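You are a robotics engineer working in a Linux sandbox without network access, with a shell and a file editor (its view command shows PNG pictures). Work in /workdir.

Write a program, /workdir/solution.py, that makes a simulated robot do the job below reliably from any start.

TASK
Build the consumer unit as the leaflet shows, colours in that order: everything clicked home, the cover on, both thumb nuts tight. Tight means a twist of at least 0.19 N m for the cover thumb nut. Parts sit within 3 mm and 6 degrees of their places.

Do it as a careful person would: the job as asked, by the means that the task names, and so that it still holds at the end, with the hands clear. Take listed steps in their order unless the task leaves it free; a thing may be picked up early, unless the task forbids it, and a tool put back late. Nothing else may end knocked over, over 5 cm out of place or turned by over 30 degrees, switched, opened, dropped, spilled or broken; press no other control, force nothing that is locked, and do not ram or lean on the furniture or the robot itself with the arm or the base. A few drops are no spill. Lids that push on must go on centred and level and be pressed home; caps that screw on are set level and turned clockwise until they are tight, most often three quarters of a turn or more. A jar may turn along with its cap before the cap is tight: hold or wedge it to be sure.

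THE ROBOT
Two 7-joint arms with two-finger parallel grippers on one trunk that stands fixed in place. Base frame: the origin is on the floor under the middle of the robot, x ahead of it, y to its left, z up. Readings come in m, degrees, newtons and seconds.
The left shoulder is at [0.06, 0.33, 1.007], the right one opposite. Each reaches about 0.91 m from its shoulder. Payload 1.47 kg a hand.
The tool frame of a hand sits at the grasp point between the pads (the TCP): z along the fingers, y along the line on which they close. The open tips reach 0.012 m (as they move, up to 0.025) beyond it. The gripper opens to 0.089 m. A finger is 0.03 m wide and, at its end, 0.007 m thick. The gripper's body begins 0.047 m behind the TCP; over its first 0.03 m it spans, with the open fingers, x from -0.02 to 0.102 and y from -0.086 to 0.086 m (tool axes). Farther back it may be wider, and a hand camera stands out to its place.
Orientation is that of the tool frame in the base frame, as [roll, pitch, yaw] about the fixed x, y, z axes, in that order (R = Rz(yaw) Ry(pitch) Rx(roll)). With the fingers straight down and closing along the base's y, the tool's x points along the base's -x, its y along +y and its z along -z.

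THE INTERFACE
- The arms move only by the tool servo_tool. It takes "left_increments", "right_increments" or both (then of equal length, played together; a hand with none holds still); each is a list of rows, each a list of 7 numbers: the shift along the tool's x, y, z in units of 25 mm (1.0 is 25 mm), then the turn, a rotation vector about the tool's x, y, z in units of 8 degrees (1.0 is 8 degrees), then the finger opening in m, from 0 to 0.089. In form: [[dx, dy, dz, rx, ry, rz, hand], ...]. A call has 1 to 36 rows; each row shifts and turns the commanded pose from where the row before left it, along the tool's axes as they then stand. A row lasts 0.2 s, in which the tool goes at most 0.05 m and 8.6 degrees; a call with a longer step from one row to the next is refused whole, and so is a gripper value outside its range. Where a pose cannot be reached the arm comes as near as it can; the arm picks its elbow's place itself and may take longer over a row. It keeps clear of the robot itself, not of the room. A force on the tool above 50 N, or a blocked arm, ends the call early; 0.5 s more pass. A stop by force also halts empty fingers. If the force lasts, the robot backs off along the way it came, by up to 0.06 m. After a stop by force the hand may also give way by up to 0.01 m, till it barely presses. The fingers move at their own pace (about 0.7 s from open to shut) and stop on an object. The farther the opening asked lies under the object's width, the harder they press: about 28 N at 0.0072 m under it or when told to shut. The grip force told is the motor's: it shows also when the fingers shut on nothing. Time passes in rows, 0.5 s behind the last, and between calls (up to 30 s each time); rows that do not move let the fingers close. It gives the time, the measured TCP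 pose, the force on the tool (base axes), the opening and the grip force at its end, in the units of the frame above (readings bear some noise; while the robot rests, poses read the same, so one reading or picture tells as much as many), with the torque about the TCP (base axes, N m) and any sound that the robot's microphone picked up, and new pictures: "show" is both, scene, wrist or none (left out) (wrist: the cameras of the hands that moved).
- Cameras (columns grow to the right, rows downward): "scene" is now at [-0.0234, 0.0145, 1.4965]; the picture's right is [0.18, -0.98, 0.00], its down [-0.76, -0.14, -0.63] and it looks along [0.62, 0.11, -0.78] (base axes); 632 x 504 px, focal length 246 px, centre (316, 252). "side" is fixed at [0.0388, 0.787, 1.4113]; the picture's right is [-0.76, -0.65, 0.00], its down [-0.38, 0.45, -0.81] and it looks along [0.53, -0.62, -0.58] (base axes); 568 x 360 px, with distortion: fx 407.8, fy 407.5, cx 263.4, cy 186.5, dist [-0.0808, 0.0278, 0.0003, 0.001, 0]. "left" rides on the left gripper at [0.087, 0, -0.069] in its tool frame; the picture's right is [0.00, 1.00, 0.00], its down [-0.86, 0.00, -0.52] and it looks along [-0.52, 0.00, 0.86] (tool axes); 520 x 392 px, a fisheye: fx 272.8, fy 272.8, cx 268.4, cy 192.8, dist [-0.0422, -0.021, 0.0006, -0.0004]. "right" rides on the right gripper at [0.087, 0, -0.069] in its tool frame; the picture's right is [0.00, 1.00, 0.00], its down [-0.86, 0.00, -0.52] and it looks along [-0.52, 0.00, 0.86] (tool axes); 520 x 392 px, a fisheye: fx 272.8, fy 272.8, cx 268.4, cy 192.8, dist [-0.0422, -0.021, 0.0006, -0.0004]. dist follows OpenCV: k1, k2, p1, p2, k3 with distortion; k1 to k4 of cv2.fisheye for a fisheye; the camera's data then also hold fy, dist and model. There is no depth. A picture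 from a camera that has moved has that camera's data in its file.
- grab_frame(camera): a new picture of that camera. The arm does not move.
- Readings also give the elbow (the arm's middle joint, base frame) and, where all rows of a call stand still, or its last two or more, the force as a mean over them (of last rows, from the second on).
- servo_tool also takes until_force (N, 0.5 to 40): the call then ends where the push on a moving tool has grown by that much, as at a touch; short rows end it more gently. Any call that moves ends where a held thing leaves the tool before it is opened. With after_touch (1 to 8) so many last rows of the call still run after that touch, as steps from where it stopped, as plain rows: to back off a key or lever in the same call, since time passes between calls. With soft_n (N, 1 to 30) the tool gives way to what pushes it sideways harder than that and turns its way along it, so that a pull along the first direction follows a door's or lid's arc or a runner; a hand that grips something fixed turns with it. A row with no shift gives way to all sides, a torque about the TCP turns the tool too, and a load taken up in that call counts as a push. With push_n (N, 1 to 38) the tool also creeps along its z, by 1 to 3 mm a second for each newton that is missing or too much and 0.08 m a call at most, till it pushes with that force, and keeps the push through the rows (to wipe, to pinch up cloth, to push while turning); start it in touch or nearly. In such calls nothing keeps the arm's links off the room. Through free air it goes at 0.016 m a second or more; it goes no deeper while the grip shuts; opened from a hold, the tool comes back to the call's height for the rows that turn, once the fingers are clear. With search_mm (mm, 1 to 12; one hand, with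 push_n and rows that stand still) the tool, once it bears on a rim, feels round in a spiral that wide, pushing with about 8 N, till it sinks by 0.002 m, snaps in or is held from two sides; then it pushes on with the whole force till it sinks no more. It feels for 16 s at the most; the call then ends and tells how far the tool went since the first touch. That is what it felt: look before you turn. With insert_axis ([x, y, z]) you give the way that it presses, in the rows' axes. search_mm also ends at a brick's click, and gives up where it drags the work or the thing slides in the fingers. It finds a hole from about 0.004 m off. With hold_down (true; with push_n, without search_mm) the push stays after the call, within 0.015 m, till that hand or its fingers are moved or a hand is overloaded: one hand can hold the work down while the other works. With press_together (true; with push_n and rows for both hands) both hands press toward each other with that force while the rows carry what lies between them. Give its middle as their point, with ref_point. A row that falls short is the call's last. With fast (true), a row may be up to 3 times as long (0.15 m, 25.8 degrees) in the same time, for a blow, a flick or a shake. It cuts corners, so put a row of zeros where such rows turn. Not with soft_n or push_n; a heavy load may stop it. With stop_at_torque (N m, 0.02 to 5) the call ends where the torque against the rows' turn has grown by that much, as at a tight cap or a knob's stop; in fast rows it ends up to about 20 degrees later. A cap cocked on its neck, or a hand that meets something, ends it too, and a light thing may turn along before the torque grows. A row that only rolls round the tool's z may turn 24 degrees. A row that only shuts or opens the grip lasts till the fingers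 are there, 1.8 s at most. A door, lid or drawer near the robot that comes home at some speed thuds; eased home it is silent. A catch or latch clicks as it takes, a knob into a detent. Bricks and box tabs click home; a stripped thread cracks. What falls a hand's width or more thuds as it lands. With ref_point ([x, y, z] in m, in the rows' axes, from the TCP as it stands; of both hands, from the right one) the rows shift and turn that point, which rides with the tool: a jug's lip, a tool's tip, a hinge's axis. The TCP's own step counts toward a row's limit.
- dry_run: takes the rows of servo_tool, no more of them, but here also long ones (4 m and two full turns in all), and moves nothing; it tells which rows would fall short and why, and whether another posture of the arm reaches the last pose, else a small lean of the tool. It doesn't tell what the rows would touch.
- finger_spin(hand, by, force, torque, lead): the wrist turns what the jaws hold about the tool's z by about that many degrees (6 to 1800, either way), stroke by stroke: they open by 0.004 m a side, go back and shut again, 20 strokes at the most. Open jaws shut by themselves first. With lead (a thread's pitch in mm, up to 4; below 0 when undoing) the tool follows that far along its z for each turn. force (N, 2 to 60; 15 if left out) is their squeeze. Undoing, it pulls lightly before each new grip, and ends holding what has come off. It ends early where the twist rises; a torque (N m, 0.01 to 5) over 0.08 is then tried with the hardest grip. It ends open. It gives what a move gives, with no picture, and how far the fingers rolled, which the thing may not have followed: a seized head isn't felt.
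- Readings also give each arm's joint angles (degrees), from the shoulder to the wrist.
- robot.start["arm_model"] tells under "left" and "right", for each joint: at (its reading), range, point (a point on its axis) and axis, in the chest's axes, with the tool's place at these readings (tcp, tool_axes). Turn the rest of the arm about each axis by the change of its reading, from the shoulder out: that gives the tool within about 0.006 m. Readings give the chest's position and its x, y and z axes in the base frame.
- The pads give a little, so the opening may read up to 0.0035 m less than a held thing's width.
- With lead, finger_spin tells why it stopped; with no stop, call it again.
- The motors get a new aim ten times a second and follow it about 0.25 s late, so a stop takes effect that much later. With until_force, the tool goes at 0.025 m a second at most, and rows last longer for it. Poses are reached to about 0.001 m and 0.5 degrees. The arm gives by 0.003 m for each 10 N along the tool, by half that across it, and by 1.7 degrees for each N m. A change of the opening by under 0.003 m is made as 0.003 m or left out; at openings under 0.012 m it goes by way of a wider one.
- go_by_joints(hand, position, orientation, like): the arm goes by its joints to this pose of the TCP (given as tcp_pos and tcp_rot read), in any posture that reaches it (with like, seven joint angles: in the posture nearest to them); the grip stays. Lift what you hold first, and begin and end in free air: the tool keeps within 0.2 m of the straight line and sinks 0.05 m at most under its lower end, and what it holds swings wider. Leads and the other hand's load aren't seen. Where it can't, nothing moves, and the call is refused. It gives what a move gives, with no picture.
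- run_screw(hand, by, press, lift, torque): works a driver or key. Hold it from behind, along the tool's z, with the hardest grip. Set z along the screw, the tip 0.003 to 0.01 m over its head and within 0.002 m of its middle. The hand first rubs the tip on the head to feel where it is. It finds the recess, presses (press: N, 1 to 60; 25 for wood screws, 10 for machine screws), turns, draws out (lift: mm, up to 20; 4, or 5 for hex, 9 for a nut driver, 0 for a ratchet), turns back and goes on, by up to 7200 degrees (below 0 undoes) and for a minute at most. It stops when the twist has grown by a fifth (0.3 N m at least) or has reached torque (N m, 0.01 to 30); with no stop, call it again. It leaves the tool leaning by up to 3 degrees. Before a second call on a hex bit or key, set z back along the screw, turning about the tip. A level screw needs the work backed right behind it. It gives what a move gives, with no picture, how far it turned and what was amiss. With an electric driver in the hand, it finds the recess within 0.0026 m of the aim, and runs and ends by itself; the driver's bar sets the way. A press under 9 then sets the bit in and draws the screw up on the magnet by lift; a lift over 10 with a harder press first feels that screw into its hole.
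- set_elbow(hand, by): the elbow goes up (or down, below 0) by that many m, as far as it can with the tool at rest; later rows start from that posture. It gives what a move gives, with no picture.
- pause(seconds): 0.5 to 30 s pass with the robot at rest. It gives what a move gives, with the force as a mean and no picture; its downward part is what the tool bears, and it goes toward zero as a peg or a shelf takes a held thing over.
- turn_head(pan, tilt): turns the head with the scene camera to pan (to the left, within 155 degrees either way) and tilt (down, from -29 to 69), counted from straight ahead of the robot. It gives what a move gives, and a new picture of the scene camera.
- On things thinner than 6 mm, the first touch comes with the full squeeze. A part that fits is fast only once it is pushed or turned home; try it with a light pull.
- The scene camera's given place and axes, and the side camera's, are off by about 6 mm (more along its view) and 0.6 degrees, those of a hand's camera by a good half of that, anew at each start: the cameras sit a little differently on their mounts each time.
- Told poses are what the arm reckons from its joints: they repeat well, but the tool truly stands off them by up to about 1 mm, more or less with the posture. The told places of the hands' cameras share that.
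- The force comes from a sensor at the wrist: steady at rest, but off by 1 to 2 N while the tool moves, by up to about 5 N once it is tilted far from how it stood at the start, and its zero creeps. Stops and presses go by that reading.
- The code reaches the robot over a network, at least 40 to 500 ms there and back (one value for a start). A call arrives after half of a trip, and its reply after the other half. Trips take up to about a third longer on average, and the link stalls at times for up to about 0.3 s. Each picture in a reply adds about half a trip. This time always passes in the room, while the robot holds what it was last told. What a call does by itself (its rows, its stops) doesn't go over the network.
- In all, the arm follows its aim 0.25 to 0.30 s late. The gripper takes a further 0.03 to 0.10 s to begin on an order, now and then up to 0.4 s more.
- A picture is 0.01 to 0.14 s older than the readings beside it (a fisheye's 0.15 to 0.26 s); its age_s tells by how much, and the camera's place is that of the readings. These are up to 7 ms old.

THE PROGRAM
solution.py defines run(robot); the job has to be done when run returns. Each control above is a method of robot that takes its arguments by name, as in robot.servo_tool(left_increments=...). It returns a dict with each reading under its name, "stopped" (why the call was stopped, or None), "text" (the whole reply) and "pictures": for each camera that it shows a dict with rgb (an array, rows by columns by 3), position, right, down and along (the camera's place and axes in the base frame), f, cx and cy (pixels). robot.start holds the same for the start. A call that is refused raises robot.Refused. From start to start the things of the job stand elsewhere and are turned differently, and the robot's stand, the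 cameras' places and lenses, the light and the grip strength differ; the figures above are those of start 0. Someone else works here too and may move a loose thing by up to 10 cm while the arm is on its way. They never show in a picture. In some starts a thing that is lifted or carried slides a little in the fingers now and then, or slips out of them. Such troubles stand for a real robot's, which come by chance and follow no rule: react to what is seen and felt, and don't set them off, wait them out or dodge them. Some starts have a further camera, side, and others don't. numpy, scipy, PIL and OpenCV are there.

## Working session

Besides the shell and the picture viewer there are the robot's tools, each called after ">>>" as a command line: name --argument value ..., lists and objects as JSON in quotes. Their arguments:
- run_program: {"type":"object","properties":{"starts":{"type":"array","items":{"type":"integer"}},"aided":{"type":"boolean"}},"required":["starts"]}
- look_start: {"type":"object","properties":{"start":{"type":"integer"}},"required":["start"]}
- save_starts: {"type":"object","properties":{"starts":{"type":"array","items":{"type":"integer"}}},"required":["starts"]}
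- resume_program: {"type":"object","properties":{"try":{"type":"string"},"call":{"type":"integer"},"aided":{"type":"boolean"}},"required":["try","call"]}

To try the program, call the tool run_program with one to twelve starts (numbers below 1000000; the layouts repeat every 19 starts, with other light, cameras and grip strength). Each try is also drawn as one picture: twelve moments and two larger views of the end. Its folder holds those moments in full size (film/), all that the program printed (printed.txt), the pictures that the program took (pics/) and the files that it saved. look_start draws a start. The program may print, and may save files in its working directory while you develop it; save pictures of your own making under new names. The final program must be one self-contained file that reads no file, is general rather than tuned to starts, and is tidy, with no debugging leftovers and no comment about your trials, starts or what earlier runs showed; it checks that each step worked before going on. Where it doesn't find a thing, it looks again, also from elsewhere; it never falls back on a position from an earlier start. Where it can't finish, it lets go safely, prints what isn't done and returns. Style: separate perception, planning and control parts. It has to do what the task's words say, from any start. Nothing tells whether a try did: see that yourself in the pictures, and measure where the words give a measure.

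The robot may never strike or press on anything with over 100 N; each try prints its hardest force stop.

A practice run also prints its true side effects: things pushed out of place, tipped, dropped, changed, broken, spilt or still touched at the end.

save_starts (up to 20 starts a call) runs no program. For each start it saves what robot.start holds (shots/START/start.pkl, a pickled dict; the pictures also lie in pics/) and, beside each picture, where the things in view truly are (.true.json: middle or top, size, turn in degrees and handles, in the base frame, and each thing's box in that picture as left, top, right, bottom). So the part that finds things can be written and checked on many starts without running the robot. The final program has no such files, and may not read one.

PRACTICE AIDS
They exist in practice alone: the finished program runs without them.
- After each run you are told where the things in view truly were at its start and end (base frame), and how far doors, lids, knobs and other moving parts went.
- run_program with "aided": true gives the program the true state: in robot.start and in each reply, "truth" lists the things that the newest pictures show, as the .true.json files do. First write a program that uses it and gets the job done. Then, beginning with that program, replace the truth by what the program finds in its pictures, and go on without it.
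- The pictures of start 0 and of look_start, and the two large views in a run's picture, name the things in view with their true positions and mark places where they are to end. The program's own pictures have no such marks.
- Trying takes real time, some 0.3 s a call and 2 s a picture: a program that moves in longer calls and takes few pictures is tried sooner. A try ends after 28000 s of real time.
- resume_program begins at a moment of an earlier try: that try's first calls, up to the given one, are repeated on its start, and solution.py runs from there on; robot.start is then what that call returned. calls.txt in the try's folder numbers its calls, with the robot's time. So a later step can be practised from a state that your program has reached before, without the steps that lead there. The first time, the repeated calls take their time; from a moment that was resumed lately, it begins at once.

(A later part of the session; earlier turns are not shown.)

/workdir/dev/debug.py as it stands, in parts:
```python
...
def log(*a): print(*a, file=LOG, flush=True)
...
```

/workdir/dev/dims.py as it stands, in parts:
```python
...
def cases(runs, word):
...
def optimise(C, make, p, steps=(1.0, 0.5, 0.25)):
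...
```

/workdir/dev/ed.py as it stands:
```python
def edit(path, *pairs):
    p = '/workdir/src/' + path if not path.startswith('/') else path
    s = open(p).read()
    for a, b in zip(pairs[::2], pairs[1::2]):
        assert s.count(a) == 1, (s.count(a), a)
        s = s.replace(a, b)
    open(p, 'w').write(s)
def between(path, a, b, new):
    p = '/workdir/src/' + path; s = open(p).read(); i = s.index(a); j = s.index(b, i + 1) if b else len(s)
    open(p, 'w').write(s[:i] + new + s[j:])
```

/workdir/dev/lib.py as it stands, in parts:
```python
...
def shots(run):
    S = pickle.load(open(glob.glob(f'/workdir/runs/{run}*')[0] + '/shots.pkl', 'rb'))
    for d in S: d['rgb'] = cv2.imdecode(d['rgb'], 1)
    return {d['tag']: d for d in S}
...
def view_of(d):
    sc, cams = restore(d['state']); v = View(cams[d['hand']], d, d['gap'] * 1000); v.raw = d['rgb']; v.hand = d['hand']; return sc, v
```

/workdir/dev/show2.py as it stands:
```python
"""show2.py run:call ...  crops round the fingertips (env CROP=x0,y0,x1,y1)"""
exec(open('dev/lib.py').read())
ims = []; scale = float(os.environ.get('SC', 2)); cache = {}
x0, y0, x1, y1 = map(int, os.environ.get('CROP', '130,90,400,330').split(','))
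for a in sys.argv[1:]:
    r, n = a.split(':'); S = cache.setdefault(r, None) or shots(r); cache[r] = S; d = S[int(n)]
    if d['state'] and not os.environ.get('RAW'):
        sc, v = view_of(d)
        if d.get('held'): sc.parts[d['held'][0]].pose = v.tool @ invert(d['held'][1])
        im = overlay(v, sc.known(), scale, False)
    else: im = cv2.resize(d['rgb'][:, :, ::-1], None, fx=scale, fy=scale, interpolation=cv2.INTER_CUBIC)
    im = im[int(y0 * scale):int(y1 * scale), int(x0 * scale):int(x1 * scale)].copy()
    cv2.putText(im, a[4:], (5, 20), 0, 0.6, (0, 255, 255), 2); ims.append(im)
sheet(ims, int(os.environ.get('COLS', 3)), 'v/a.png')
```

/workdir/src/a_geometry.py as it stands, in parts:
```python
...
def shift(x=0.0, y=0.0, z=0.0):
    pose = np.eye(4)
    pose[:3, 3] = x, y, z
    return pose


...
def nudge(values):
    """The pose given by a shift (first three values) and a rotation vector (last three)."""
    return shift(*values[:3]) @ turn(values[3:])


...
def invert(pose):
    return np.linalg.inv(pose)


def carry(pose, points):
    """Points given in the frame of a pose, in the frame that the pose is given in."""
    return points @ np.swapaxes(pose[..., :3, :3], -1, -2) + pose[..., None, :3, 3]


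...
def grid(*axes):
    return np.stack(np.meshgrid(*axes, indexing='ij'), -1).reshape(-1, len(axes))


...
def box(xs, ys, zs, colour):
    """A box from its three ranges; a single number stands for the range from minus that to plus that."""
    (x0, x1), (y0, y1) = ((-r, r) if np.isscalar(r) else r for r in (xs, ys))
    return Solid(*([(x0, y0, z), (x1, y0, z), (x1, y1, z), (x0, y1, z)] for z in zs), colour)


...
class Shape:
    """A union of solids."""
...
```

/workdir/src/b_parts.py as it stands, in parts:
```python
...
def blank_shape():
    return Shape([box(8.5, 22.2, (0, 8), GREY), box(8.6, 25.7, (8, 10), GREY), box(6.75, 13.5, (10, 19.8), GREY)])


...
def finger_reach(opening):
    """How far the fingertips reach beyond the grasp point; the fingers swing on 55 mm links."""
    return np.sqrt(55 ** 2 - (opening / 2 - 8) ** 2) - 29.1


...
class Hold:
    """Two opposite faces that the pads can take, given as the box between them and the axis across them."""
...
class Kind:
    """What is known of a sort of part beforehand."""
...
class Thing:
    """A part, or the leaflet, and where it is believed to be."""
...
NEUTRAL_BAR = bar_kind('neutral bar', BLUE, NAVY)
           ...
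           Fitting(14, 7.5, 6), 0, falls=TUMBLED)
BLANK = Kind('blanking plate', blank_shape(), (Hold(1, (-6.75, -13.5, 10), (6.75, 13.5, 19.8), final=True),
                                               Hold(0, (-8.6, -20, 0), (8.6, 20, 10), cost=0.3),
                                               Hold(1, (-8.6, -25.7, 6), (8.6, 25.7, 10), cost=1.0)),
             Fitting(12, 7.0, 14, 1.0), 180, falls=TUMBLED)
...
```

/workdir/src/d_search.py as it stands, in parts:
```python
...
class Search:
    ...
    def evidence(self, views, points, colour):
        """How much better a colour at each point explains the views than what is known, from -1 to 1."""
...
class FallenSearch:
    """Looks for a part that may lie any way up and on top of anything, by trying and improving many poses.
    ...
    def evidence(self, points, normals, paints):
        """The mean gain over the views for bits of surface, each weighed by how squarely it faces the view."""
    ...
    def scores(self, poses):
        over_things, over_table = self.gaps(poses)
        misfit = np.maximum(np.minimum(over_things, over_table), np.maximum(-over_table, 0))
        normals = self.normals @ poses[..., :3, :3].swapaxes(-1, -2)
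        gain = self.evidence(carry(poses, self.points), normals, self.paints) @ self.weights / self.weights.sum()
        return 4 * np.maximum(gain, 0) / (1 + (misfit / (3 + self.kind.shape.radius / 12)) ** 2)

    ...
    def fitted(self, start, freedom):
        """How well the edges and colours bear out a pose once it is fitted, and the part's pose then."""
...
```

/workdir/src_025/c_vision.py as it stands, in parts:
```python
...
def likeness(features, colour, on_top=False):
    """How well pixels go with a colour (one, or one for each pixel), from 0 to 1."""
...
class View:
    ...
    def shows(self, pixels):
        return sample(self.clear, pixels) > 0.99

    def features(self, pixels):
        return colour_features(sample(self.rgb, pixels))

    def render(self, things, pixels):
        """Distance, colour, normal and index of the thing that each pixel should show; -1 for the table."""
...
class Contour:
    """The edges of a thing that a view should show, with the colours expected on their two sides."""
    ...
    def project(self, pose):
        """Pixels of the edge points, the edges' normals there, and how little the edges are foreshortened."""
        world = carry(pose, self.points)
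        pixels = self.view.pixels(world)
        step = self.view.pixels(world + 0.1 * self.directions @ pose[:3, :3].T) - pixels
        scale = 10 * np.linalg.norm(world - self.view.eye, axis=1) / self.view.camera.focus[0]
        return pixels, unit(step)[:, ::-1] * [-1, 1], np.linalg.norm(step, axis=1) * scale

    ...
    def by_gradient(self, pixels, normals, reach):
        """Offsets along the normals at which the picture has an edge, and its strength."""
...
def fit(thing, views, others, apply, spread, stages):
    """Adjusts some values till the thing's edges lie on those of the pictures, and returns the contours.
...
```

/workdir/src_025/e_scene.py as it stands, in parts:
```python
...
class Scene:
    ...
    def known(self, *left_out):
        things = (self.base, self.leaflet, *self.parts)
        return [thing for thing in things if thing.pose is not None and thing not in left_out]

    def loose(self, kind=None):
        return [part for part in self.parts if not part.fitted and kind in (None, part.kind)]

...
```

View /workdir/v/a.png

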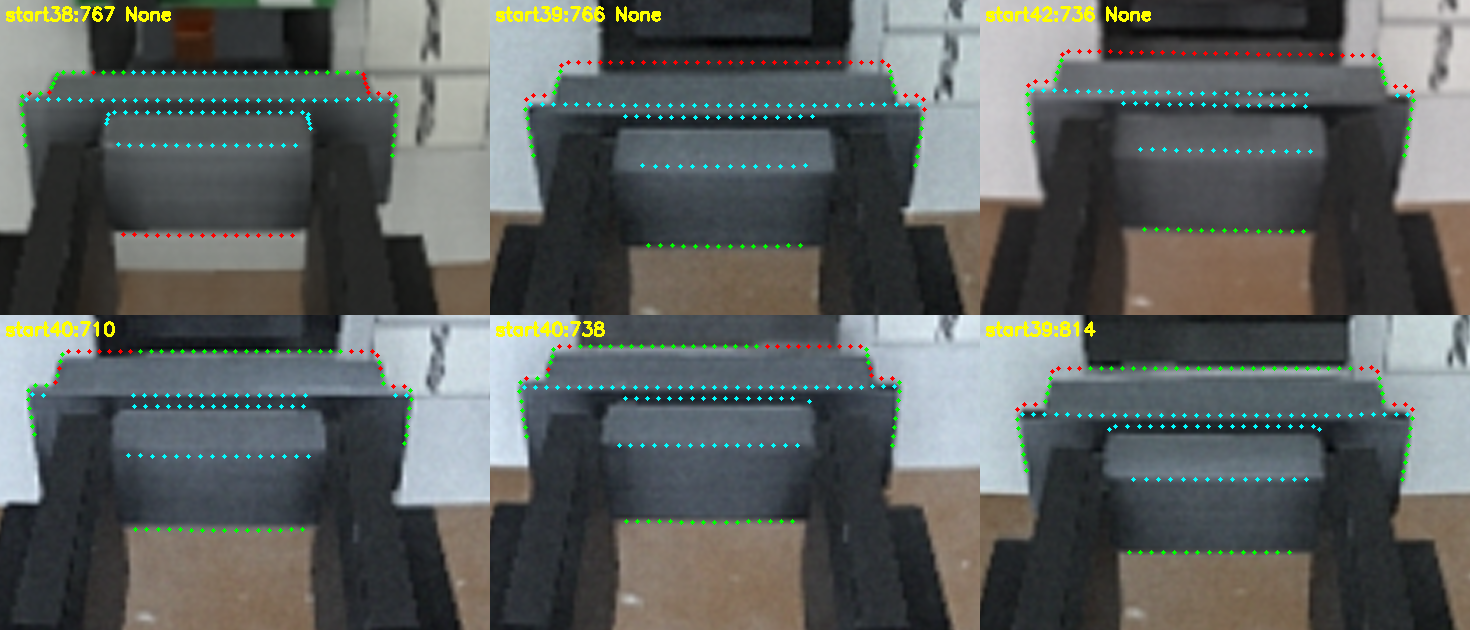

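```bash
cd /workdir && cat dev/dims.py; cat dev/show3.py; grep -h -A1 'blanking plate r' runs/025_start*/log.txt | grep check | head -30
```

```text
"""Fits shape dimensions of a kind over many close views (poses refitted in each)."""
exec(open('dev/lib.py').read())
def cases(runs, word):
    out = []
    for r in runs:
        S = shots(r); log = open(glob.glob(f'runs/{r}*')[0] + '/log.txt').read()
        for m in re.finditer(r'^#\d+ t\d+ (.*?) r(\d) \[ *(\S+) +(\S+)\] \w+ w(\d+) lean (\d+).*\n(?:      .*\n)*   check #(\d+)', log, re.M):
            if word not in m[1]: continue
            d = S[int(m[7])]; sc, v = view_of(d); at = np.array([float(m[3]), float(m[4])])
            t = min((p for p in sc.loose(KINDS[m[1]]) if p.pose is not None), key=lambda p: np.linalg.norm(p.pose[:2, 3] - at))
            c = [np.array(x['centre']) * 1000 for x in d['truth'] or [] if t.kind.name.split()[0] in x['name']]
            c = [x for x in c if np.linalg.norm((x - t.centre)[:2]) < 8 and abs(x[2] - t.centre[2]) < 2]
            if c: out.append((v, t, c[0]))
    return out
def residual(C, make, p):
    tot = []
    for v, t, c in C:
        th = Thing(Kind('x', make(t, p), symmetry=t.kind.symmetry or 360), t.pose)
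        fit_standing(th, [v], [], COARSE[2:] + FINE)
        k = Contour(v, th, []); px, n, _ = k.project(th.pose); o, w = k.by_gradient(px, n, 2)
        tot.append((w * np.exp(-(o / 0.6) ** 2)).sum() / len(w))
    return np.mean(tot)
def optimise(C, make, p, steps=(1.0, 0.5, 0.25)):
    p = np.array(p, float); best = residual(C, make, p)
    for s in steps:
        for i in range(len(p)):
            for sg in (1, -1):
                while True:
                    q = p.copy(); q[i] += sg * s; r = residual(C, make, q)
                    if r <= best: break
                    p, best = q, r
        print(s, p, round(best, 3), flush=True)
    return p
RUNS = ['024_start19', '024_start22', '024_start23', '024_start24', '024_start25', '024_start28']
if __name__ == '__main__':
    C = cases(RUNS, 'bar')[::2]; print(len(C))
    def make(t, p):
        a, b = t.kind.shape.solids[0].colour, t.kind.shape.solids[1].colour
        return Shape([box(40, 7, (0, p[0] - 0.1), a), box(40, 7, (p[0] - 0.1, p[0]), b), box(p[4], p[5], (p[0], p[1]), BRASS), *[drum(p[3], (p[1], p[2]), GREY, (x, 0)) for x in np.arange(-31.5, 32, 9)]])
    optimise(C, make, [16, 24, 25.5, 2.5, 37, 4.2], (0.5, 0.25))
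"""show3.py kind run:call ...: the refitted part nearest the middle of the view, raw and overlaid"""
exec(open('dev/lib.py').read())
ims = []; k = float(os.environ.get('SC', 4)); R = int(os.environ.get('R', 70))
for a in sys.argv[2:]:
    r, n = a.split(':'); d = shots(r)[int(n)]; sc, v = view_of(d)
    t = min((p for p in sc.loose() if p.pose is not None and sys.argv[1] in p.kind.name), key=lambda p: np.linalg.norm(v.pixels(p.centre) - [268, 190]))
    print(fit_standing(t, [v], sc.known(t), COARSE[1:] + FINE), t.centre, [(x['centre'], x.get('size')) for x in d['truth'] or [] if t.kind.name.split()[0] in x['name']])
    u = v.pixels(t.centre); x0, y0 = (np.maximum(u - R, 0) * k).astype(int); n = int(2 * R * k)
    ims += [overlay(v, th, k, False)[y0:y0 + n, x0:x0 + n] for th in ([], [t])]
sheet(ims, int(os.environ.get('COLS', 4)), 'v/a.png')
   check #761 [-0.6  1.3  0.   0.   0.  -1. ] 
   check #792 [-0.4  0.7  0.   0.   0.   0.2] 
   check #810 [ 0.6 -0.   0.  -0.   0.   0.4] 
   check #760 [-0.2 -0.1  0.   0.   0.  -0.3] 
   check #790 [-1.   0.3  0.   0.   0.   0.4] 
   check #808 [-0.6  0.   0.   0.  -0.   0.2] 
   check #704 [0.1 0.7 0.  0.  0.  1.4] 
   check #732 [-1.1  0.4  0.   0.   0.   0.3] 
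   check #803 [ 0.5  0.4  0.   0.   0.  -0.4] 
   check #820 [ 0.1 -0.1  0.   0.   0.  -0.8] 
   check #730 [ 0.4 -0.1  0.   0.   0.   0.3] 
   check #759 [0.4 0.8 0.  0.  0.  0.7] 
   check #776 [-0.3  0.2  0.  -0.   0.  -0.2] 
   check #803 [-0.6  0.6  0.   0.   0.   0.9] 
   check #822 [-0.3 -0.3  0.   0.   0.   1. ] 
```

```bash
cd /workdir && export OMP_NUM_THREADS=1 OPENBLAS_NUM_THREADS=1; R=42 SC=4.5 COLS=4 python dev/show3.py blank 025_start38:761 025_start39:760 025_start40:704 025_start41:803 025_start42:730 025_start44:803 | cut -c1-200
```

```text
(np.float64(1.0), 92) [ 649.53 -351.87  749.9 ] [([0.649, -0.352, 0.75], [0.017, 0.052, 0.02])]
(np.float64(1.0), 109) [ 490.03 -354.69  749.9 ] [([0.742, -0.432, 0.75], [0.017, 0.052, 0.02])]
(np.float64(0.9908256880733946), 109) [ 497.53 -298.68  749.9 ] [([0.497, -0.299, 0.75], [0.017, 0.052, 0.02])]
(np.float64(0.9908256880733946), 109) [497.82  -1.08 749.9 ] [([0.786, -0.343, 0.75], [0.017, 0.052, 0.02])]
(np.float64(0.981651376146789), 109) [ 488.12 -396.86  749.9 ] [([0.487, -0.397, 0.75], [0.017, 0.052, 0.02])]
(np.float64(0.9652173913043478), 115) [487.84  -2.85 749.9 ] [([0.641, -0.26, 0.75], [0.017, 0.052, 0.02])]
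```

View /workdir/v/a.png

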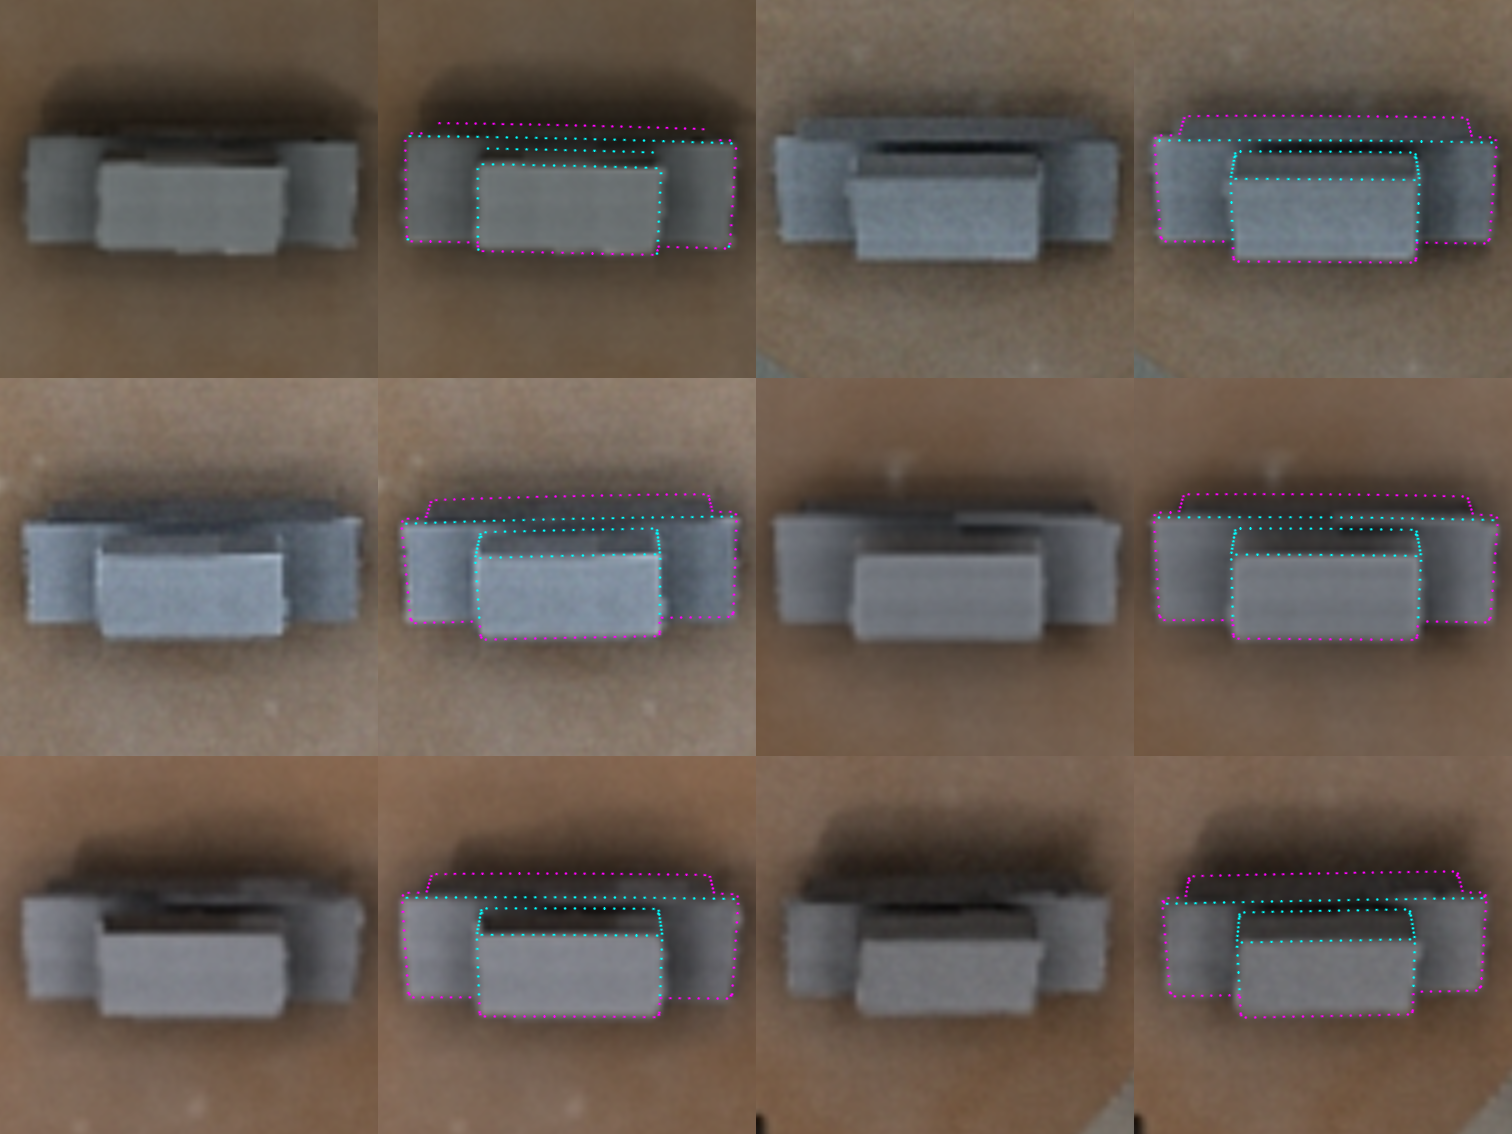

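```bash
cd /workdir && export OMP_NUM_THREADS=1 OPENBLAS_NUM_THREADS=1; cat > /tmp/dimb.py <<'E'
__name__='x'
exec(open('dev/dims.py').read())
R=['025_start%d'%i for i in (38,39,40,41,42,44)]
C=cases(R,'blank'); H=[]
for r in R:
    for n,d in shots(r).items():
        if d['held'] and d['held'][0]>=16: H.append((view_of(d)[1],*d['held'][1:]))
H=H[::2]; print(len(C),len(H))
def make(t,p): return Shape([box(p[0],p[1],(0,p[4]),GREY),box(p[2],p[3],(p[4],p[5]),GREY),box(p[6],p[7],(p[8],p[9]),GREY)])
r0=residual
def residual(C,make,p):
    tot=[]
    for v,g,w in H:
        t=Thing(Kind('x',make(None,p),symmetry=180)); tip=shift(z=finger_reach(w)-5)
        def apply(values): t.pose=v.tool@tip@nudge(values)@invert(g@tip)
        fit(t,[v],[],apply,[1,.3,.5,.5,1,.5],((Contour.by_gradient,4),(Contour.by_gradient,3),(Contour.by_gradient,2),(Contour.by_gradient,1.5)))
        k=Contour(v,t,[]); px,n,_=k.project(t.pose); o,w=k.by_gradient(px,n,2); tot.append((w*np.exp(-(o/.7)**2)).sum()/len(w))
    return np.mean(tot)+r0(C,make,p)
optimise(C,make,[8,22.2,8.6,25.7,8,10,6.75,13.5,12,19.8],(0.6,0.3,0.15))
E
time python /tmp/dimb.py
```

```text
8 8
0.6 [ 8.6  22.8   8.6  25.7   8.   11.2   6.75 13.5  11.4  19.8 ] 0.988
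0.3 [ 8.6  22.8   8.6  25.7   8.9  10.9   6.75 13.8  11.4  19.5 ] 1.055
0.15 [ 8.45 22.8   8.6  25.7   9.05 10.9   6.75 13.8  11.4  19.5 ] 1.071
real	0m15.275s
user	0m15.091s
sys	0m0.180s
```

```bash
cd /workdir && grep -n -B12 -A6 "#333 servo_tool" runs/025_start39/log.txt | cut -c1-170; echo; grep -n -B24 "does not go into its seat" runs/025_start44/log.txt | cut -c1-170; echo;  grep -n -A16 "^#283" runs/025_start47/log.txt | cut -c1-170
```

```text
67-   check #295 [-0.1  0.   0.   0.   0.  -0.1] 
68-   inhand [ 0.6 -0.2 -0.6 -0.2  0.2 -0.2] [  0.9 176. ]  true [ 0.  -0.5 -0.2] 0
69-   base #301 [ 0.8  0.3 -0. ] [695.5  35. ]
70-     feel 14 True [-0.6 -0.3  4.9]  gap 44.7
71-     feel 39.0 False [-0.7  0.1 -1.1] CLICK gap 45.3
72-#308 t788 purple breaker r0 [ 522. -193.] right w45 lean 10/10 roll 104/67 FINAL tip [12.   0.  49.8] c6.3 cpu0.4
73-   check #312 [ 0.2 -0.4  0.   0.   0.  -0. ] 
74-   inhand [ 0.1 -0.1 -0.6  0.1 -0.2  0. ] [  0.9 175. ]  true [-0.2  0.2 -0.1] 0
75-   base #318 [-0.1  0.1 -0. ] [695.6  35.1]
76-     feel 14 True [-0.5 -0.3  6.4]  gap 44.7
77-     feel 14 True [0.  3.  8.3]  gap 44.7
78-     feel 14 True [-0.7  1.9  8.2]  gap 44.7
79:      #333 servo_tool ['heard: pop']
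80-     feel 14 True [-1.4 -0.7  7. ]  gap 44.7
81-     feel 14 True [-0.4 -0.9  6.5]  gap 44.7
82-     feel 14 True [ 0.5 -0.8  4.4]  gap 44.7
83-     feel 39.0 False [ 0.6 -0.4 -1.3] CLICK gap 44.7
84-#344 t872 blue breaker r0 [ 808. -198.] right w45 lean 30/30 roll 83/88 FINAL tip [ 9.2  0.  51.1] c10.2 cpu6.2
85-   check #348 [0.4 0.4 0.  0.  0.  0.2] 

103-   check #413 [ 0.7 -0.6  0.   0.   0.  -0.1] 
104-   inhand [-0.2  0.4 -0.3  0.5  0.3  0.2] [  0.9 148. ]  true [-0.2 -0.   0.1] 0
105-   base #419 [ 1.1  0.8 -0. ] [694.9 134.4]
106-     feel 14 True [0.2 0.1 3.4]  gap 44.8
107-     feel 39.0 True [ 0.9  0.3 -0.6] CLICK gap 44.8
108-#425 t936 green breaker r0 [655. -78.] left w45 lean 10/10 roll -61/-73 FINAL tip [14.5  0.  52.7] c6.7 cpu0.4
109-   check #429 [ 0.6  0.1  0.   0.   0.  -0. ] 
110-   inhand [-0.9  0.3  0.5  0.3  0.5  0.2] [  1. 135.]  true [-0.4  0.5 -0.2] 0
111-   base #435 [-0.   0.4 -0. ] [695.3 134.4]
112-     feel 14 True [ 1.1 -0.2  7.7]  gap 44.8
113-     feel 14 True [ 0.2  2.3 11.4]  gap 44.8
114-     feel 14 True [-0.3  0.5  8.7]  gap 44.8
115-     feel 14 True [-1.  -0.   8.1]  gap 44.8
116-     feel 14 True [ 0.4 -0.5 11. ]  gap 44.8
117-     feel 14 True [ 1.8 -0.2 11.9]  gap 44.8
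118-     feel 14 True [ 1.3  0.2 10.5]  gap 44.8
119-     feel 14 True [-0.2  3.6 11.7]  gap 44.8
120-     feel 14 True [-3.7  3.  11.5]  gap 44.8
121-     feel 14 True [-3.5 -0.2  7.9]  gap 44.8
122-     feel 14 True [-2.6 -0.8 10.2]  gap 44.8
123-     feel 14 True [ 0.9 -2.  11.8]  gap 44.8
124-     feel 14 True [ 2.7 -1.3 11.9]  gap 44.8
125-     feel 14 True [ 4.1  1.  11.6]  gap 44.8
126-     feel 14 True [ 2.8  3.3 11.8]  gap 44.8
127:   TROUBLE in click_home the part does not go into its seat

65:#283 t703 surge module r2 [ 599. -433.] right w45 lean 60/30 roll 7/-102 FINAL tip [ 9.2  0.  51.1] c11.3 cpu5.5
66-   check #288 [ 0.  -2.6 -2.2  0.6  0.   0. ] 
67-      #293 go_by_joints REFUSED it found no way there; nothing moved
68-   inhand [-1.7 -0.3 -1.2 -0.2  2.1  0.8] [  0.9 229. ] used true [-1.6  0.2 -0.8] 2
69-   base #296 [-0.6  2.8  0. ] [698.   36.2]
70-      #300 servo_tool ['heard: pop']
71-     feel 14 True [ 0.1 -0.5  8.5]  gap 44.8
72-     feel 14 True [-0.   2.4 12.9] CLICK gap 44.8
73-      #308 servo_tool ['heard: pop']
74-   TROUBLE in click_home the hand does not get to its aim
75-      #311 go_by_joints REFUSED it found no way there; nothing moved
76-     feel 5 False [ 556.4 -151.1  -52.6]  gap 44.8
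77-     feel 3 True [ 556.5 -150.1  -58.3]  gap 44.8
78-     fallen #325 0.64 [ 576.3 -447.2  746.6] [-1.0, 0.0, -0.0]
79-     fallen #333 0.77 [ 574.9 -446.5  747.6] [-1.0, 0.0, -0.0]
80-   found again #333 surge module [ 599.3 -433.1] -> [ 574.9 -446.5  748.8] 2 flat [-1.9  0.5  0.2] 90
81-#333 t821 surge module r2 [ 604. -430.] right w82 lean 60/30 roll 6/99 -> [540.  90.] tip [ 5.9  0.  21.6] c12.1 cpu5.7
```

```bash
cd /workdir && cat > dev/ins.py <<'E'
"""ins.py regex runs...: the tries of each insertion"""
import sys, re, glob
for r in sys.argv[2:]:
  for f in sorted(glob.glob(f'/workdir/runs/{r}*/log.txt')):
    for b in re.split(r'\n(?=#|end |survey)', open(f).read()):
        h = b.split('\n')[0]
        if 'FINAL' not in h or not re.search(sys.argv[1], h): continue
        F = re.findall(r'feel (\S+) (\w+) \[(.*?)\] (CLICK)?', b)
        if not F: continue
        m = re.search(r't\d+ (\w+).*(left|right) w(\d+) lean \d+/(\d+) roll \S+/(\S+) .*tip \[(.*?)\]', h); ih = re.search(r'inhand \[(.*?)\].*?\] (\w*) ?true (\[.*?\])?', b); ba = re.search(r'base #\d+ \[(.*?)\]', b)
        sq = lambda s: ','.join(x.rstrip('.') for x in s.split())
        print(f.split('/')[-2][9:], m[1][:4], m[2][0], 'w' + m[3], 'L' + m[4], 'tip', sq(m[6]), 'ih', sq(ih[1]).rsplit(',', 3)[0] + ('U' if ih[2] else ''), 'b', sq(ba[1]).rsplit(',', 1)[0], '|', ' '.join(('F' if x[0] == '39.0' else '') + sq(x[2]) + ('*' if x[3] else '') for x in F[:5]), 'POP' * ('pop' in b))
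E
python dev/ins.py 'breaker|module|switch' 025
```

```text
38 main l w45 L0 tip 0,0,50 ih 0.3,-0.3,-0.2 b 0.1,-0.3 | 0,0.1,0.7 F0.3,-0.4,-0.8* 
38 surg l w45 L0 tip 12.4,0,50 ih -0.6,-0.5,0.1 b 0.1,0.5 | 0.6,-0.4,4.5 F1.1,-0.2,-0.5* 
38 eart l w45 L0 tip 3.7,0,50 ih 0.4,-0.1,-0.3 b 0.2,-0.2 | 0.2,-0.2,0.6 F-0.2,-0.8,-0.6* 
38 purp l w45 L0 tip 12.4,0,50 ih -1,0.2,-0.5 b -0.1,0 | 0.9,-0.4,2 F0.6,-0.2,-0.7* 
38 purp l w45 L0 tip 12.4,0,50 ih -0.4,-0.4,-0.5 b 0.3,0.3 | 0.8,-0.4,7.1 -0,2.6,8.9 -0.4,-0.8,5.3 F0.2,-0.6,-0.7* 
38 blue l w45 L0 tip 12.4,0,50 ih -0.1,0.4,-0.2 b -0.4,-0.4 | 0.9,-0.2,4.2 F1.2,-0.2,-0.4* 
38 yell l w45 L0 tip 12.4,0,50 ih 0.3,0.4,-0.2 b 0.2,-0.1 | 0.9,-0.3,0.1* F1.4,-0.2,-0.7* 
38 gree l w45 L0 tip 12.4,0,50 ih -0.7,0.2,-1.5U b 0.1,0.1 | 0.6,-0.3,3 F1.2,-0.4,-2.3* 
38 gree l w45 L0 tip 12.4,0,50 ih -0.7,0.4,-0.7 b 0,0 | 0.9,-0.6,3.2 F1.1,-0.3,-0.8* 
39 main r w45 L30 tip 11.7,0,54.7 ih -1.5,-0.1,-0 b 0.7,0.6 | 0.5,0.4,0.8 F0.4,0,-1.8* 
39 surg l w45 L0 tip 12.4,0,50 ih -0.9,-1,0.9 b -0.3,-0.3 | 0.6,0.2,4.6 F1.5,0.3,-0.6* 
39 eart l w45 L0 tip 3.7,0,50 ih 0.4,-0.2,-0.6 b -0.1,0.1 | 0.2,0.4,1.3 F0.5,-0,-0.7* 
39 purp r w45 L10 tip 12,0,49.8 ih 0.6,-0.2,-0.6 b 0.8,0.3 | -0.6,-0.3,4.9 F-0.7,0.1,-1.1* 
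39 purp r w45 L10 tip 12,0,49.8 ih 0.1,-0.1,-0.6 b -0.1,0.1 | -0.5,-0.3,6.4 0,3,8.3 -0.7,1.9,8.2 -1.4,-0.7,7 -0.4,-0.9,6.5 POP
39 blue r w45 L30 tip 9.2,0,51.1 ih -1.9,-0.8,1.7 b -0.3,-0.1 | 0.5,0.1,5.4 F-1.3,0.7,-0.8* 
39 yell r w45 L0 tip 12.4,0,50 ih -0.8,-0.6,0.8 b 0.3,-0.1 | -0.2,0.3,4 F-0.1,-0.2,-0.9* 
39 gree r w45 L0 tip 12.4,0,50 ih 0.4,-0.3,-0.2 b -0.1,0 | -0.6,-0,6.7 0.7,2.3,8.1 -1.5,-0.2,6.8 -1.5,-0.3,6.7 -0.1,-1,4 
39 gree r w45 L0 tip 12.4,0,50 ih 0.6,-0.1,-0.3 b 0.2,-0 | -0.7,-0.1,3.5 F-0.6,-0.1,-1* 
40 main l w45 L0 tip 0,0,50 ih 0.3,-0.9,0.8 b 0.3,0.7 | -0.5,-0.4,0.5 F-0.6,-0.7,-1.5* 
40 surg r w45 L30 tip 9.2,0,51.1 ih -1.6,-0,-0.3 b 0.6,0.2 | -0.1,-0.8,4.4 F-0.1,-0.2,-1.4* 
40 eart r w45 L30 tip -0,0,58.4 ih 0.3,-0.2,0.4 b -0.4,-0.1 | 0.3,0,-0.4 F0.5,-0.5,-1.6* 
40 purp r w45 L10 tip 12,0,49.8 ih -0.7,-0.1,-0.7 b 0.7,0.3 | -0.2,-0.4,5 F-0.3,-0.2,-1.4* 
40 purp r w45 L10 tip 9.4,0,50.2 ih -0.4,0.1,-1.2 b 0.1,0 | 0.3,-0.4,3.7 F-0.6,-0.3,-1.1* 
40 blue r w45 L10 tip 12,0,49.8 ih -0.9,-0.2,-1.4U b -0.5,0.1 | -0.6,-0.5,3 F-1.3,-0.4,-2.3* 
40 yell r w45 L0 tip 12.4,0,50 ih -0.2,-0.1,-0.8 b 0.3,-0 | -0.2,-0.4,4.4 F-0.4,-0.6,-0.8* 
40 gree r w45 L0 tip 12.4,0,50 ih -0.5,-0.1,-0.6 b -0.1,0.1 | -0.4,-0.7,6.6 -0.2,1.9,8.5 -1.2,-0.4,8.1 -1.4,-1,7.7 -0.6,-0.2,5.3 
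40 gree r w45 L0 tip 12.4,0,50 ih 0,0,-0.7 b -0,0 | -0.4,-0.7,6.6 0.6,3.1,8.6 -1.9,-0.6,5.5 F-1.1,-0.1,-0.3* 
41 main l w45 L30 tip -8.3,0,56.8 ih -1.3,0.4,0.7 b 0.5,0 | -0.3,0.2,1.1 F0.6,0.2,-2* 
41 surg l w45 L0 tip 12.4,0,50 ih 0.4,-0.7,-0.9 b -0.5,0.2 | 0.3,-0.3,4.8 F0.8,-0.3,-0.8* 
41 eart l w45 L0 tip 3.7,0,50 ih 0.5,-0.5,-0.4 b 0.2,0.1 | 0.1,0.6,1 F-0,-0.5,-1.1* 
41 purp l w45 L0 tip 12.4,0,50 ih -0.6,0,-0.3 b -0.1,-0.4 | 0.5,-0.1,4.1 F1,0.1,-1* 
41 purp r w45 L20 tip 9.4,0,51.3 ih 0,-0.3,-0.3 b 0.2,-0.1 | 0.3,0.3,4.1 F-1.1,0.9,-1.5* 
41 blue l w45 L0 tip 12.4,0,50 ih -0.4,-0.1,0.9 b -0.5,0.4 | 0.5,-0.2,4.5 F1.4,0.2,-1.1* 
41 yell r w45 L10 tip 12,0,49.8 ih -1,-0.1,-0.3 b 0.6,-0.6 | 0.5,0.6,6.2 -0.5,0.7,6.1 -0.8,0.8,6.5 -0.9,-0.3,6.7 -0,-1,4.6 
41 gree r w45 L10 tip 12,0,49.8 ih -1.2,-0.8,0.6 b 0,0.3 | -0.4,-0.2,6.6 -0.4,0.8,6.7 -1.6,0.5,6.8 -1.4,0.1,6.7 -0.7,-0.4,3 
41 gree r w45 L10 tip 12,0,49.8 ih -1.3,-0.6,0.2 b -0.6,-0.2 | 0.5,0.6,5.5 F-0.5,0.8,-0.7* 
42 main l w45 L0 tip 0,0,50 ih 0.2,-0.6,-0.4U b 0,-0.7 | 0.4,1,0.5 F0.2,0.9,-0.7* 
42 surg r w45 L0 tip 12.4,0,50 ih -0.5,0.3,0.2 b -0.1,1 | -0.6,-0.6,4.1 F-0.5,-0.4,-0.8* 
42 eart r w45 L30 tip -0,0,58.4 ih 0.3,-0.3,-1.3 b -0.9,-0.2 | 0.6,0.1,1.3 F1,-0.2,-1.7* 
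42 purp r w45 L0 tip 12.4,0,50 ih 0.1,-0.1,-1.2 b 0.7,0.1 | -0.3,0.1,5.1 F-0.3,0.7,-0.6* 
42 purp r w45 L0 tip 12.4,0,50 ih 0.1,-0.1,-0.8 b 0.2,-0.2 | -0.5,0,5.2 F-0.5,-0.1,-0.7* 
42 blue r w45 L0 tip 12.4,0,50 ih -0.2,0.3,-0.5 b 0.1,-0.1 | -0.6,0.1,3.1 F-0.9,-0,-0.9* 
42 yell r w45 L0 tip 12.4,0,50 ih -0.8,-0.5,-1U b -1,-0.3 | -0,0.2,7 -0.5,1,6.8 -0.8,1,7.1 -1.3,-0,7.2 -0.5,-0.3,4.8 
42 gree r w45 L0 tip 12.4,0,50 ih -0.4,-0.3,-0.4 b 0.2,0.1 | 0.4,0.4,5.2 F0.2,0.3,-0.5* 
42 gree r w45 L0 tip 12.4,0,50 ih 0.4,-0.2,-0.9 b 0.4,0.3 | -0.5,0.1,6.6 -0.3,0.9,5.1 F-0.4,1.1,-0.1* 
43 main l w45 L20 tip -14.3,0,50.9 ih -2.9,0.4,3.6 b 0.8,0.6 | -0.6,0.5,0.4 F-1.3,0.2,-1.3* 
44 main l w45 L0 tip 0,0,50 ih -0.1,-0.6,0.1 b 0.1,0 | -0.3,0.2,0.6 F-0.3,-0.1,-0.8* 
44 surg l w45 L30 tip 8.2,0,49.4 ih -1,0,-0.8U b -0.1,-0.4 | 0.6,0.4,4.3 F0.8,0.2,-1* 
44 eart l w45 L0 tip 3.7,0,50 ih -0.4,-0.1,-0.3 b 0.1,0.2 | 0.2,0.4,0.5 F0.3,-0.1,-0.6* 
44 purp l w45 L0 tip 12.4,0,50 ih -0.3,0.2,0.1 b -1,0.7 | 0.8,-0.5,4.8 F0.7,-0.2,-0.7* 
44 purp l w45 L10 tip 11.9,0,52.2 ih -0.2,0.3,-2.9U b 0.7,-0.6 | 0.4,0.2,4.6 F2,0.3,-3.1* 
44 blue l w45 L0 tip 12.4,0,50 ih -0.7,0.3,-0.3 b 0.4,-0.3 | 0.6,0.4,0* F0.8,0.3,-0.6* 
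44 yell r w45 L20 tip 10,0,53 ih -0,-0.3,-1.2 b -1,-0.7 | -0.1,0.6,4.5 F-0.3,0.9,-1.2* 
44 gree l w45 L0 tip 12.4,0,50 ih -0.2,0.4,-0.3 b 1.1,0.8 | 0.2,0.1,3.4 F0.9,0.3,-0.6* 
44 gree l w45 L10 tip 14.5,0,52.7 ih -0.9,0.3,0.5 b -0,0.4 | 1.1,-0.2,7.7 0.2,2.3,11.4 -0.3,0.5,8.7 -1,-0,8.1 0.4,-0.5,11 
44 gree l w45 L10 tip 14.5,0,52.7 ih 0.1,-0.1,-0.6 b -0.6,0.1 | 0.4,-0.6,5 F1.3,0.1,-0.6* 
47 main l w45 L0 tip 0,0,50 ih 0.5,-0.9,0.2U b -0.4,0.4 | 0.2,0.5,0.7 F0.1,0.4,-1.3* 
47 surg r w45 L30 tip 9.2,0,51.1 ih -1.7,-0.3,-1.2U b -0.6,2.8 | 0.1,-0.5,8.5 -0,2.4,12.9* 556.4,-151.1,-52.6 556.5,-150.1,-58.3 POP
47 surg l w45 L0 tip 12.4,0,50 ih 0.4,-1.2,0.4U b 0.5,-2.7 | 0.6,-0.2,3.4 F1.1,0.5,-1.1* 
48 main r w45 L0 tip 11.2,0,50 ih 0.3,-0.5,-0.2 b -0.2,0.1 | -0.1,0.5,0.6 F-0,0.2,-0.6* 
49 main l w45 L0 tip 0,0,50 ih -0.1,-0.8,0.6 b 1.5,0.7 | -0.5,-0.1,0.9 F-1.1,-0.3,-0.6* 
```

```bash
cd /workdir && python - <<'E'
import sys; sys.path.insert(0,'dev')
from ed import *
edit('b_parts.py', "Shape([box(8.5, 22.2, (0, 8), GREY), box(8.6, 25.7, (8, 10), GREY), box(6.75, 13.5, (10, 19.8), GREY)])",
 "Shape([box(8.45, 22.7, (0, 9), GREY), box(8.6, 25.7, (9, 10.9), GREY), box(6.75, 13.8, (11.4, 19.6), GREY)])",
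 """(Hold(1, (-6.75, -13.5, 10), (6.75, 13.5, 19.8), final=True),
                                               Hold(0, (-8.6, -20, 0), (8.6, 20, 10), cost=0.3),
                                               Hold(1, (-8.6, -25.7, 6), (8.6, 25.7, 10), cost=1.0)),""",
 """(Hold(1, (-6.75, -13.9, 11), (6.75, 13.9, 19.6), final=True),
                                               Hold(0, (-8.6, -20, 0), (8.6, 20, 11), cost=0.3),
                                               Hold(1, (-8.6, -25.7, 7), (8.6, 25.7, 11), cost=1.0)),""")
E
export OMP_NUM_THREADS=1 OPENBLAS_NUM_THREADS=1; grep -B8 -A14 'check #111' runs/025_start42/log.txt | cut -c1-160; CROP=0,0,520,340 SC=1.4 COLS=2 python dev/show2.py 025_start42:111 025_start42:158 025_start42:191 025_start41:286
```

```text
     feel 14 True [-0.1 -0.3  1.5]  gap 26.9
     feel 39.0 True [ 0.2  1.3 -3.3] CLICK gap 26.9
#78 t188 neutral bar r1 [514. -11.] left w80 lean 0/0 roll -123/26 -> [502. -63.] tip [ 0.  -5.4 -3.8] c20.6 cpu14.7
   check #84 [-0.   0.  -0.7  0.   0.2  0. ] 
#93 t231 neutral bar r1 [502. -63.] left w80 lean 60/30 roll 7/-84 -> [490. -60.] tip [0.  7.6 5.5] c14.2 cpu3.7
   check #98 [-0.8  0.  -0.5  0.  -0.2 -0. ] 
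     feel 3 stopped 13.1 above
#107 t261 neutral bar r0 [490. -60.] left w14 lean 0/0 roll -63/-68 FINAL tip [0. 0. 8.] c4.4 cpu0.6
   check #111 lost ['neutral bar']
     fallen #121 0.00 [496.3 -32.4 778.2] [1.0, 0.0, -0.0]
     fallen #131 0.00 [509.7  28.5 786. ] [1.0, 0.0, -0.0]
     fallen #147 0.00 [513.3  38.8 780. ] [1.0, 0.0, 0.0]
     fallen #158 0.02 [500.5  -2.  752.7] [0.0, 0.0, 1.0]
     fallen #180 0.01 [502.6   0.7 754.5] [0.0, 0.0, 1.0]
     fallen #191 0.06 [500.7  -1.5 753. ] [-0.0, -0.0, 1.0]
   found again #191 neutral bar [484.8 -62.3] -> [499.9  -1.3 752.6] 0 flat [ 0.1  0.3 -0.6] 0
#191 t473 neutral bar r0 [500.  -1.] left w14 lean 0/0 roll -69/-68 FINAL tip [0. 0. 8.] c4.4 cpu0.6
   check #196 [ 0.4 -0.   0.   0.   0.   0.5] 
   inhand [ 0.7 -0.7 -1.6 -0.3  0.6 -0.2] [  1. 388.]  true [-0.6 -1.  -0.7] 0
   base #203 [-0.2 -0.9 -0.1] [644.4 -14.8]
     feel 8 True [0.3 0.9 2. ]  gap 14.1
     feel 39.0 True [0.2 0.7 0.9] CLICK gap 14.1
#209 t519 earth bar r1 [452.  88.] left w80 lean 30/60 roll -65/143 -> [480.  85.] tip [-0.   2.7  9.6] c17.2 cpu6.8
```

View /workdir/v/a.png

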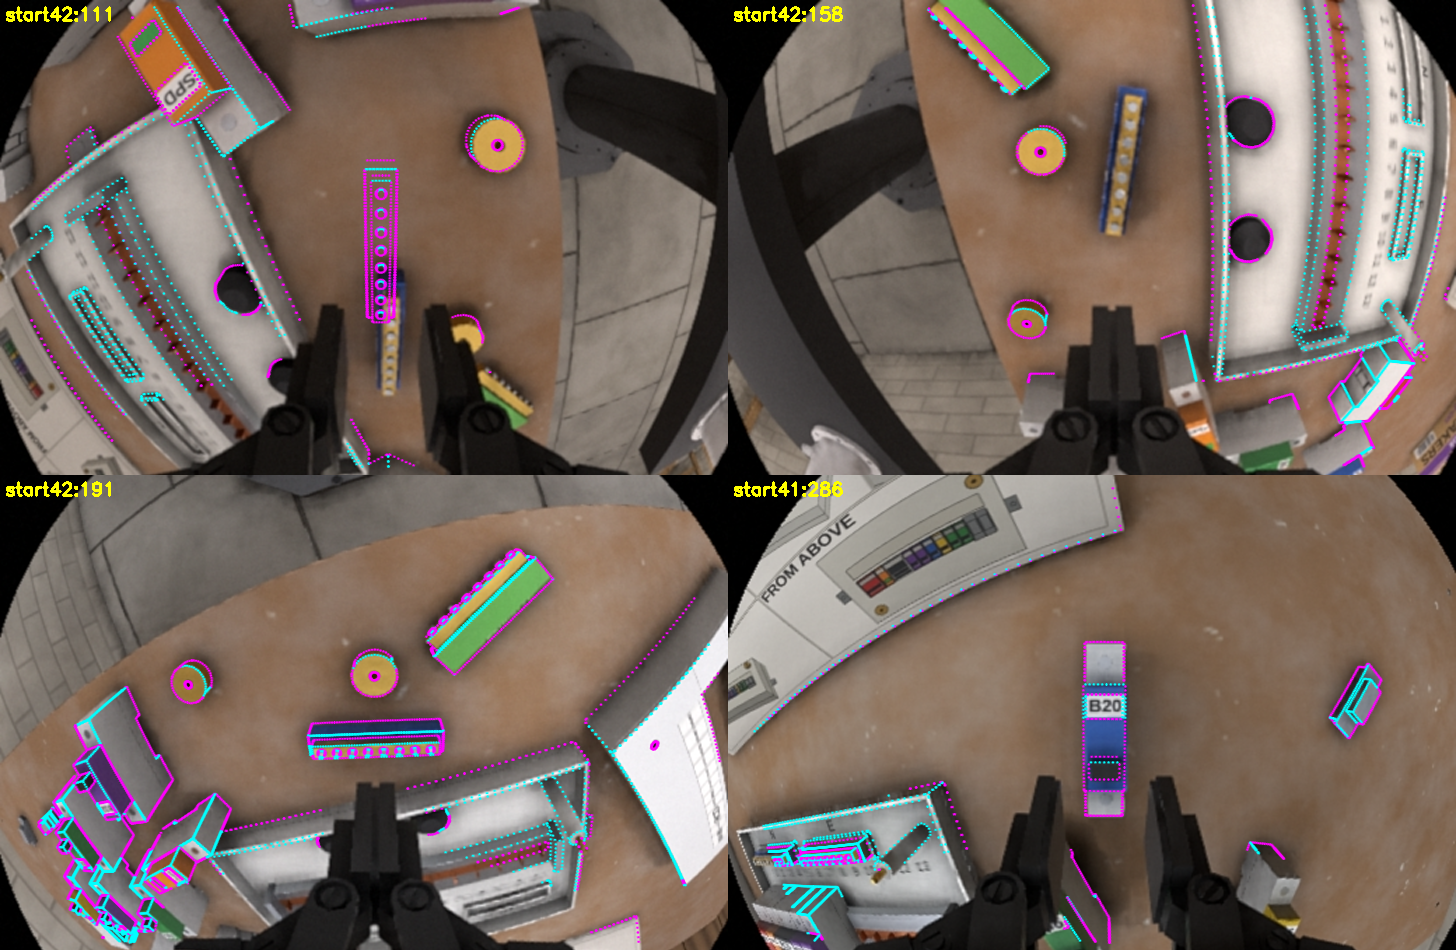

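```bash
cd /workdir && export OMP_NUM_THREADS=1 OPENBLAS_NUM_THREADS=1; cat > /tmp/dbg.py <<'E'
exec(open('dev/lib.py').read())
S=shots('025_start42'); print(list(S)[18:60])
sc,_=view_of(S[196]); bar=sc.loose(NEUTRAL_BAR)[0]; true=bar.pose
V=[view_of(S[n])[1] for n in S if 147<n<=158]; print(len(V))
F=FallenSearch(NEUTRAL_BAR,V,sc.known(bar),sc.level); P=true@shift(*NEUTRAL_BAR.shape.centre)
print('score',F.scores(P), F.fitted(P,Z)[0])
ev=F.evidence(carry(P,F.points),F.normals@P[:3,:3].T,F.paints)
for i,c in enumerate(F.colours): print(c,(F.paints==i).sum(),ev[F.paints==i].mean().round(2))
for v in V:
    pix=grid(np.arange(0,392.),np.arange(0,520.))[:,::-1]; d,c,n,o=v.render([bar],pix); m=(o==0)&v.shows(pix)
    for col in np.unique(c[m]):
      for top in (0,1):
        k=m&(c==col)&((n[:,2]>.8)==top)
        if k.sum()>20:
            f=v.features(pix[k]); print('  col',col,'top',top,k.sum(),np.median(f,1),'like',likeness(f,col,top).mean().round(2),'table',likeness(f,TABLE).mean().round(2),'navy',likeness(f,NAVY).mean().round(2),'screws',likeness(f,SCREWS).mean().round(2))
    print()
E
python /tmp/dbg.py
```

```text
[48, 55, 66, 72, 84, 98, 111, 115, 119, 121, 123, 126, 129, 131, 134, 136, 138, 141, 143, 145, 147, 150, 152, 155, 158, 161, 163, 165, 167, 169, 172, 174, 176, 178, 180, 183, 186, 189, 191, 196, 203, 214]
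4
score 0.06971533254449479 0.04024955873821246
2 12 -0.05
8 70 0.01
12 124 0.02
16 14 0.11
  col 2 top 0 45 [ 0.1  -0.19  0.74] like 0.01 table 0.29 navy 0.04 screws 0.97
  col 2 top 1 112 [ 0.06 -0.08  0.76] like 0.13 table 0.24 navy 0.07 screws 0.87
  col 8 top 0 333 [ 0.13 -0.1   0.36] like 0.13 table 0.21 navy 0.23 screws 0.39
  col 8 top 1 480 [ 0.16 -0.4   0.74] like 0.48 table 0.13 navy 0.02 screws 0.86
  col 12 top 0 670 [-0.13  0.4   0.4 ] like 0.36 table 0.01 navy 0.71 screws 0.05
  col 16 top 1 273 [-0.23  0.45  0.44] like 0.77 table 0.01 navy 0.77 screws 0.05

  col 12 top 0 162 [-0.03  0.34  0.23] like 0.22 table 0.01 navy 0.51 screws 0.04

  col 2 top 0 30 [ 0.06 -0.1   0.78] like 0.06 table 0.23 navy 0.05 screws 0.93
  col 2 top 1 130 [ 0.04 -0.07  0.83] like 0.19 table 0.19 navy 0.05 screws 0.87
  col 8 top 0 302 [ 0.15 -0.31  0.39] like 0.31 table 0.17 navy 0.07 screws 0.74
  col 8 top 1 553 [ 0.15 -0.35  0.79] like 0.41 table 0.15 navy 0.02 screws 0.83
  col 12 top 0 570 [-0.    0.28  0.24] like 0.16 table 0.01 navy 0.5 screws 0.05
  col 16 top 1 301 [-0.07  0.25  0.27] like 0.65 table 0.05 navy 0.65 screws 0.15

  col 2 top 0 30 [ 0.09 -0.18  0.68] like 0.03 table 0.22 navy 0.05 screws 0.97
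  col 2 top 1 219 [ 0.02 -0.04  0.7 ] like 0.4 table 0.17 navy 0.11 screws 0.84
  col 8 top 0 71 [-0.01  0.24  0.32] like 0.0 table 0.01 navy 0.55 screws 0.1
  col 8 top 1 990 [ 0.14 -0.3   0.65] like 0.35 table 0.16 navy 0.04 screws 0.8
  col 12 top 0 99 [0.06 0.13 0.37] like 0.05 table 0.02 navy 0.24 screws 0.08
  col 16 top 1 766 [-0.04  0.27  0.4 ] like 0.57 table 0.11 navy 0.57 screws 0.22
```

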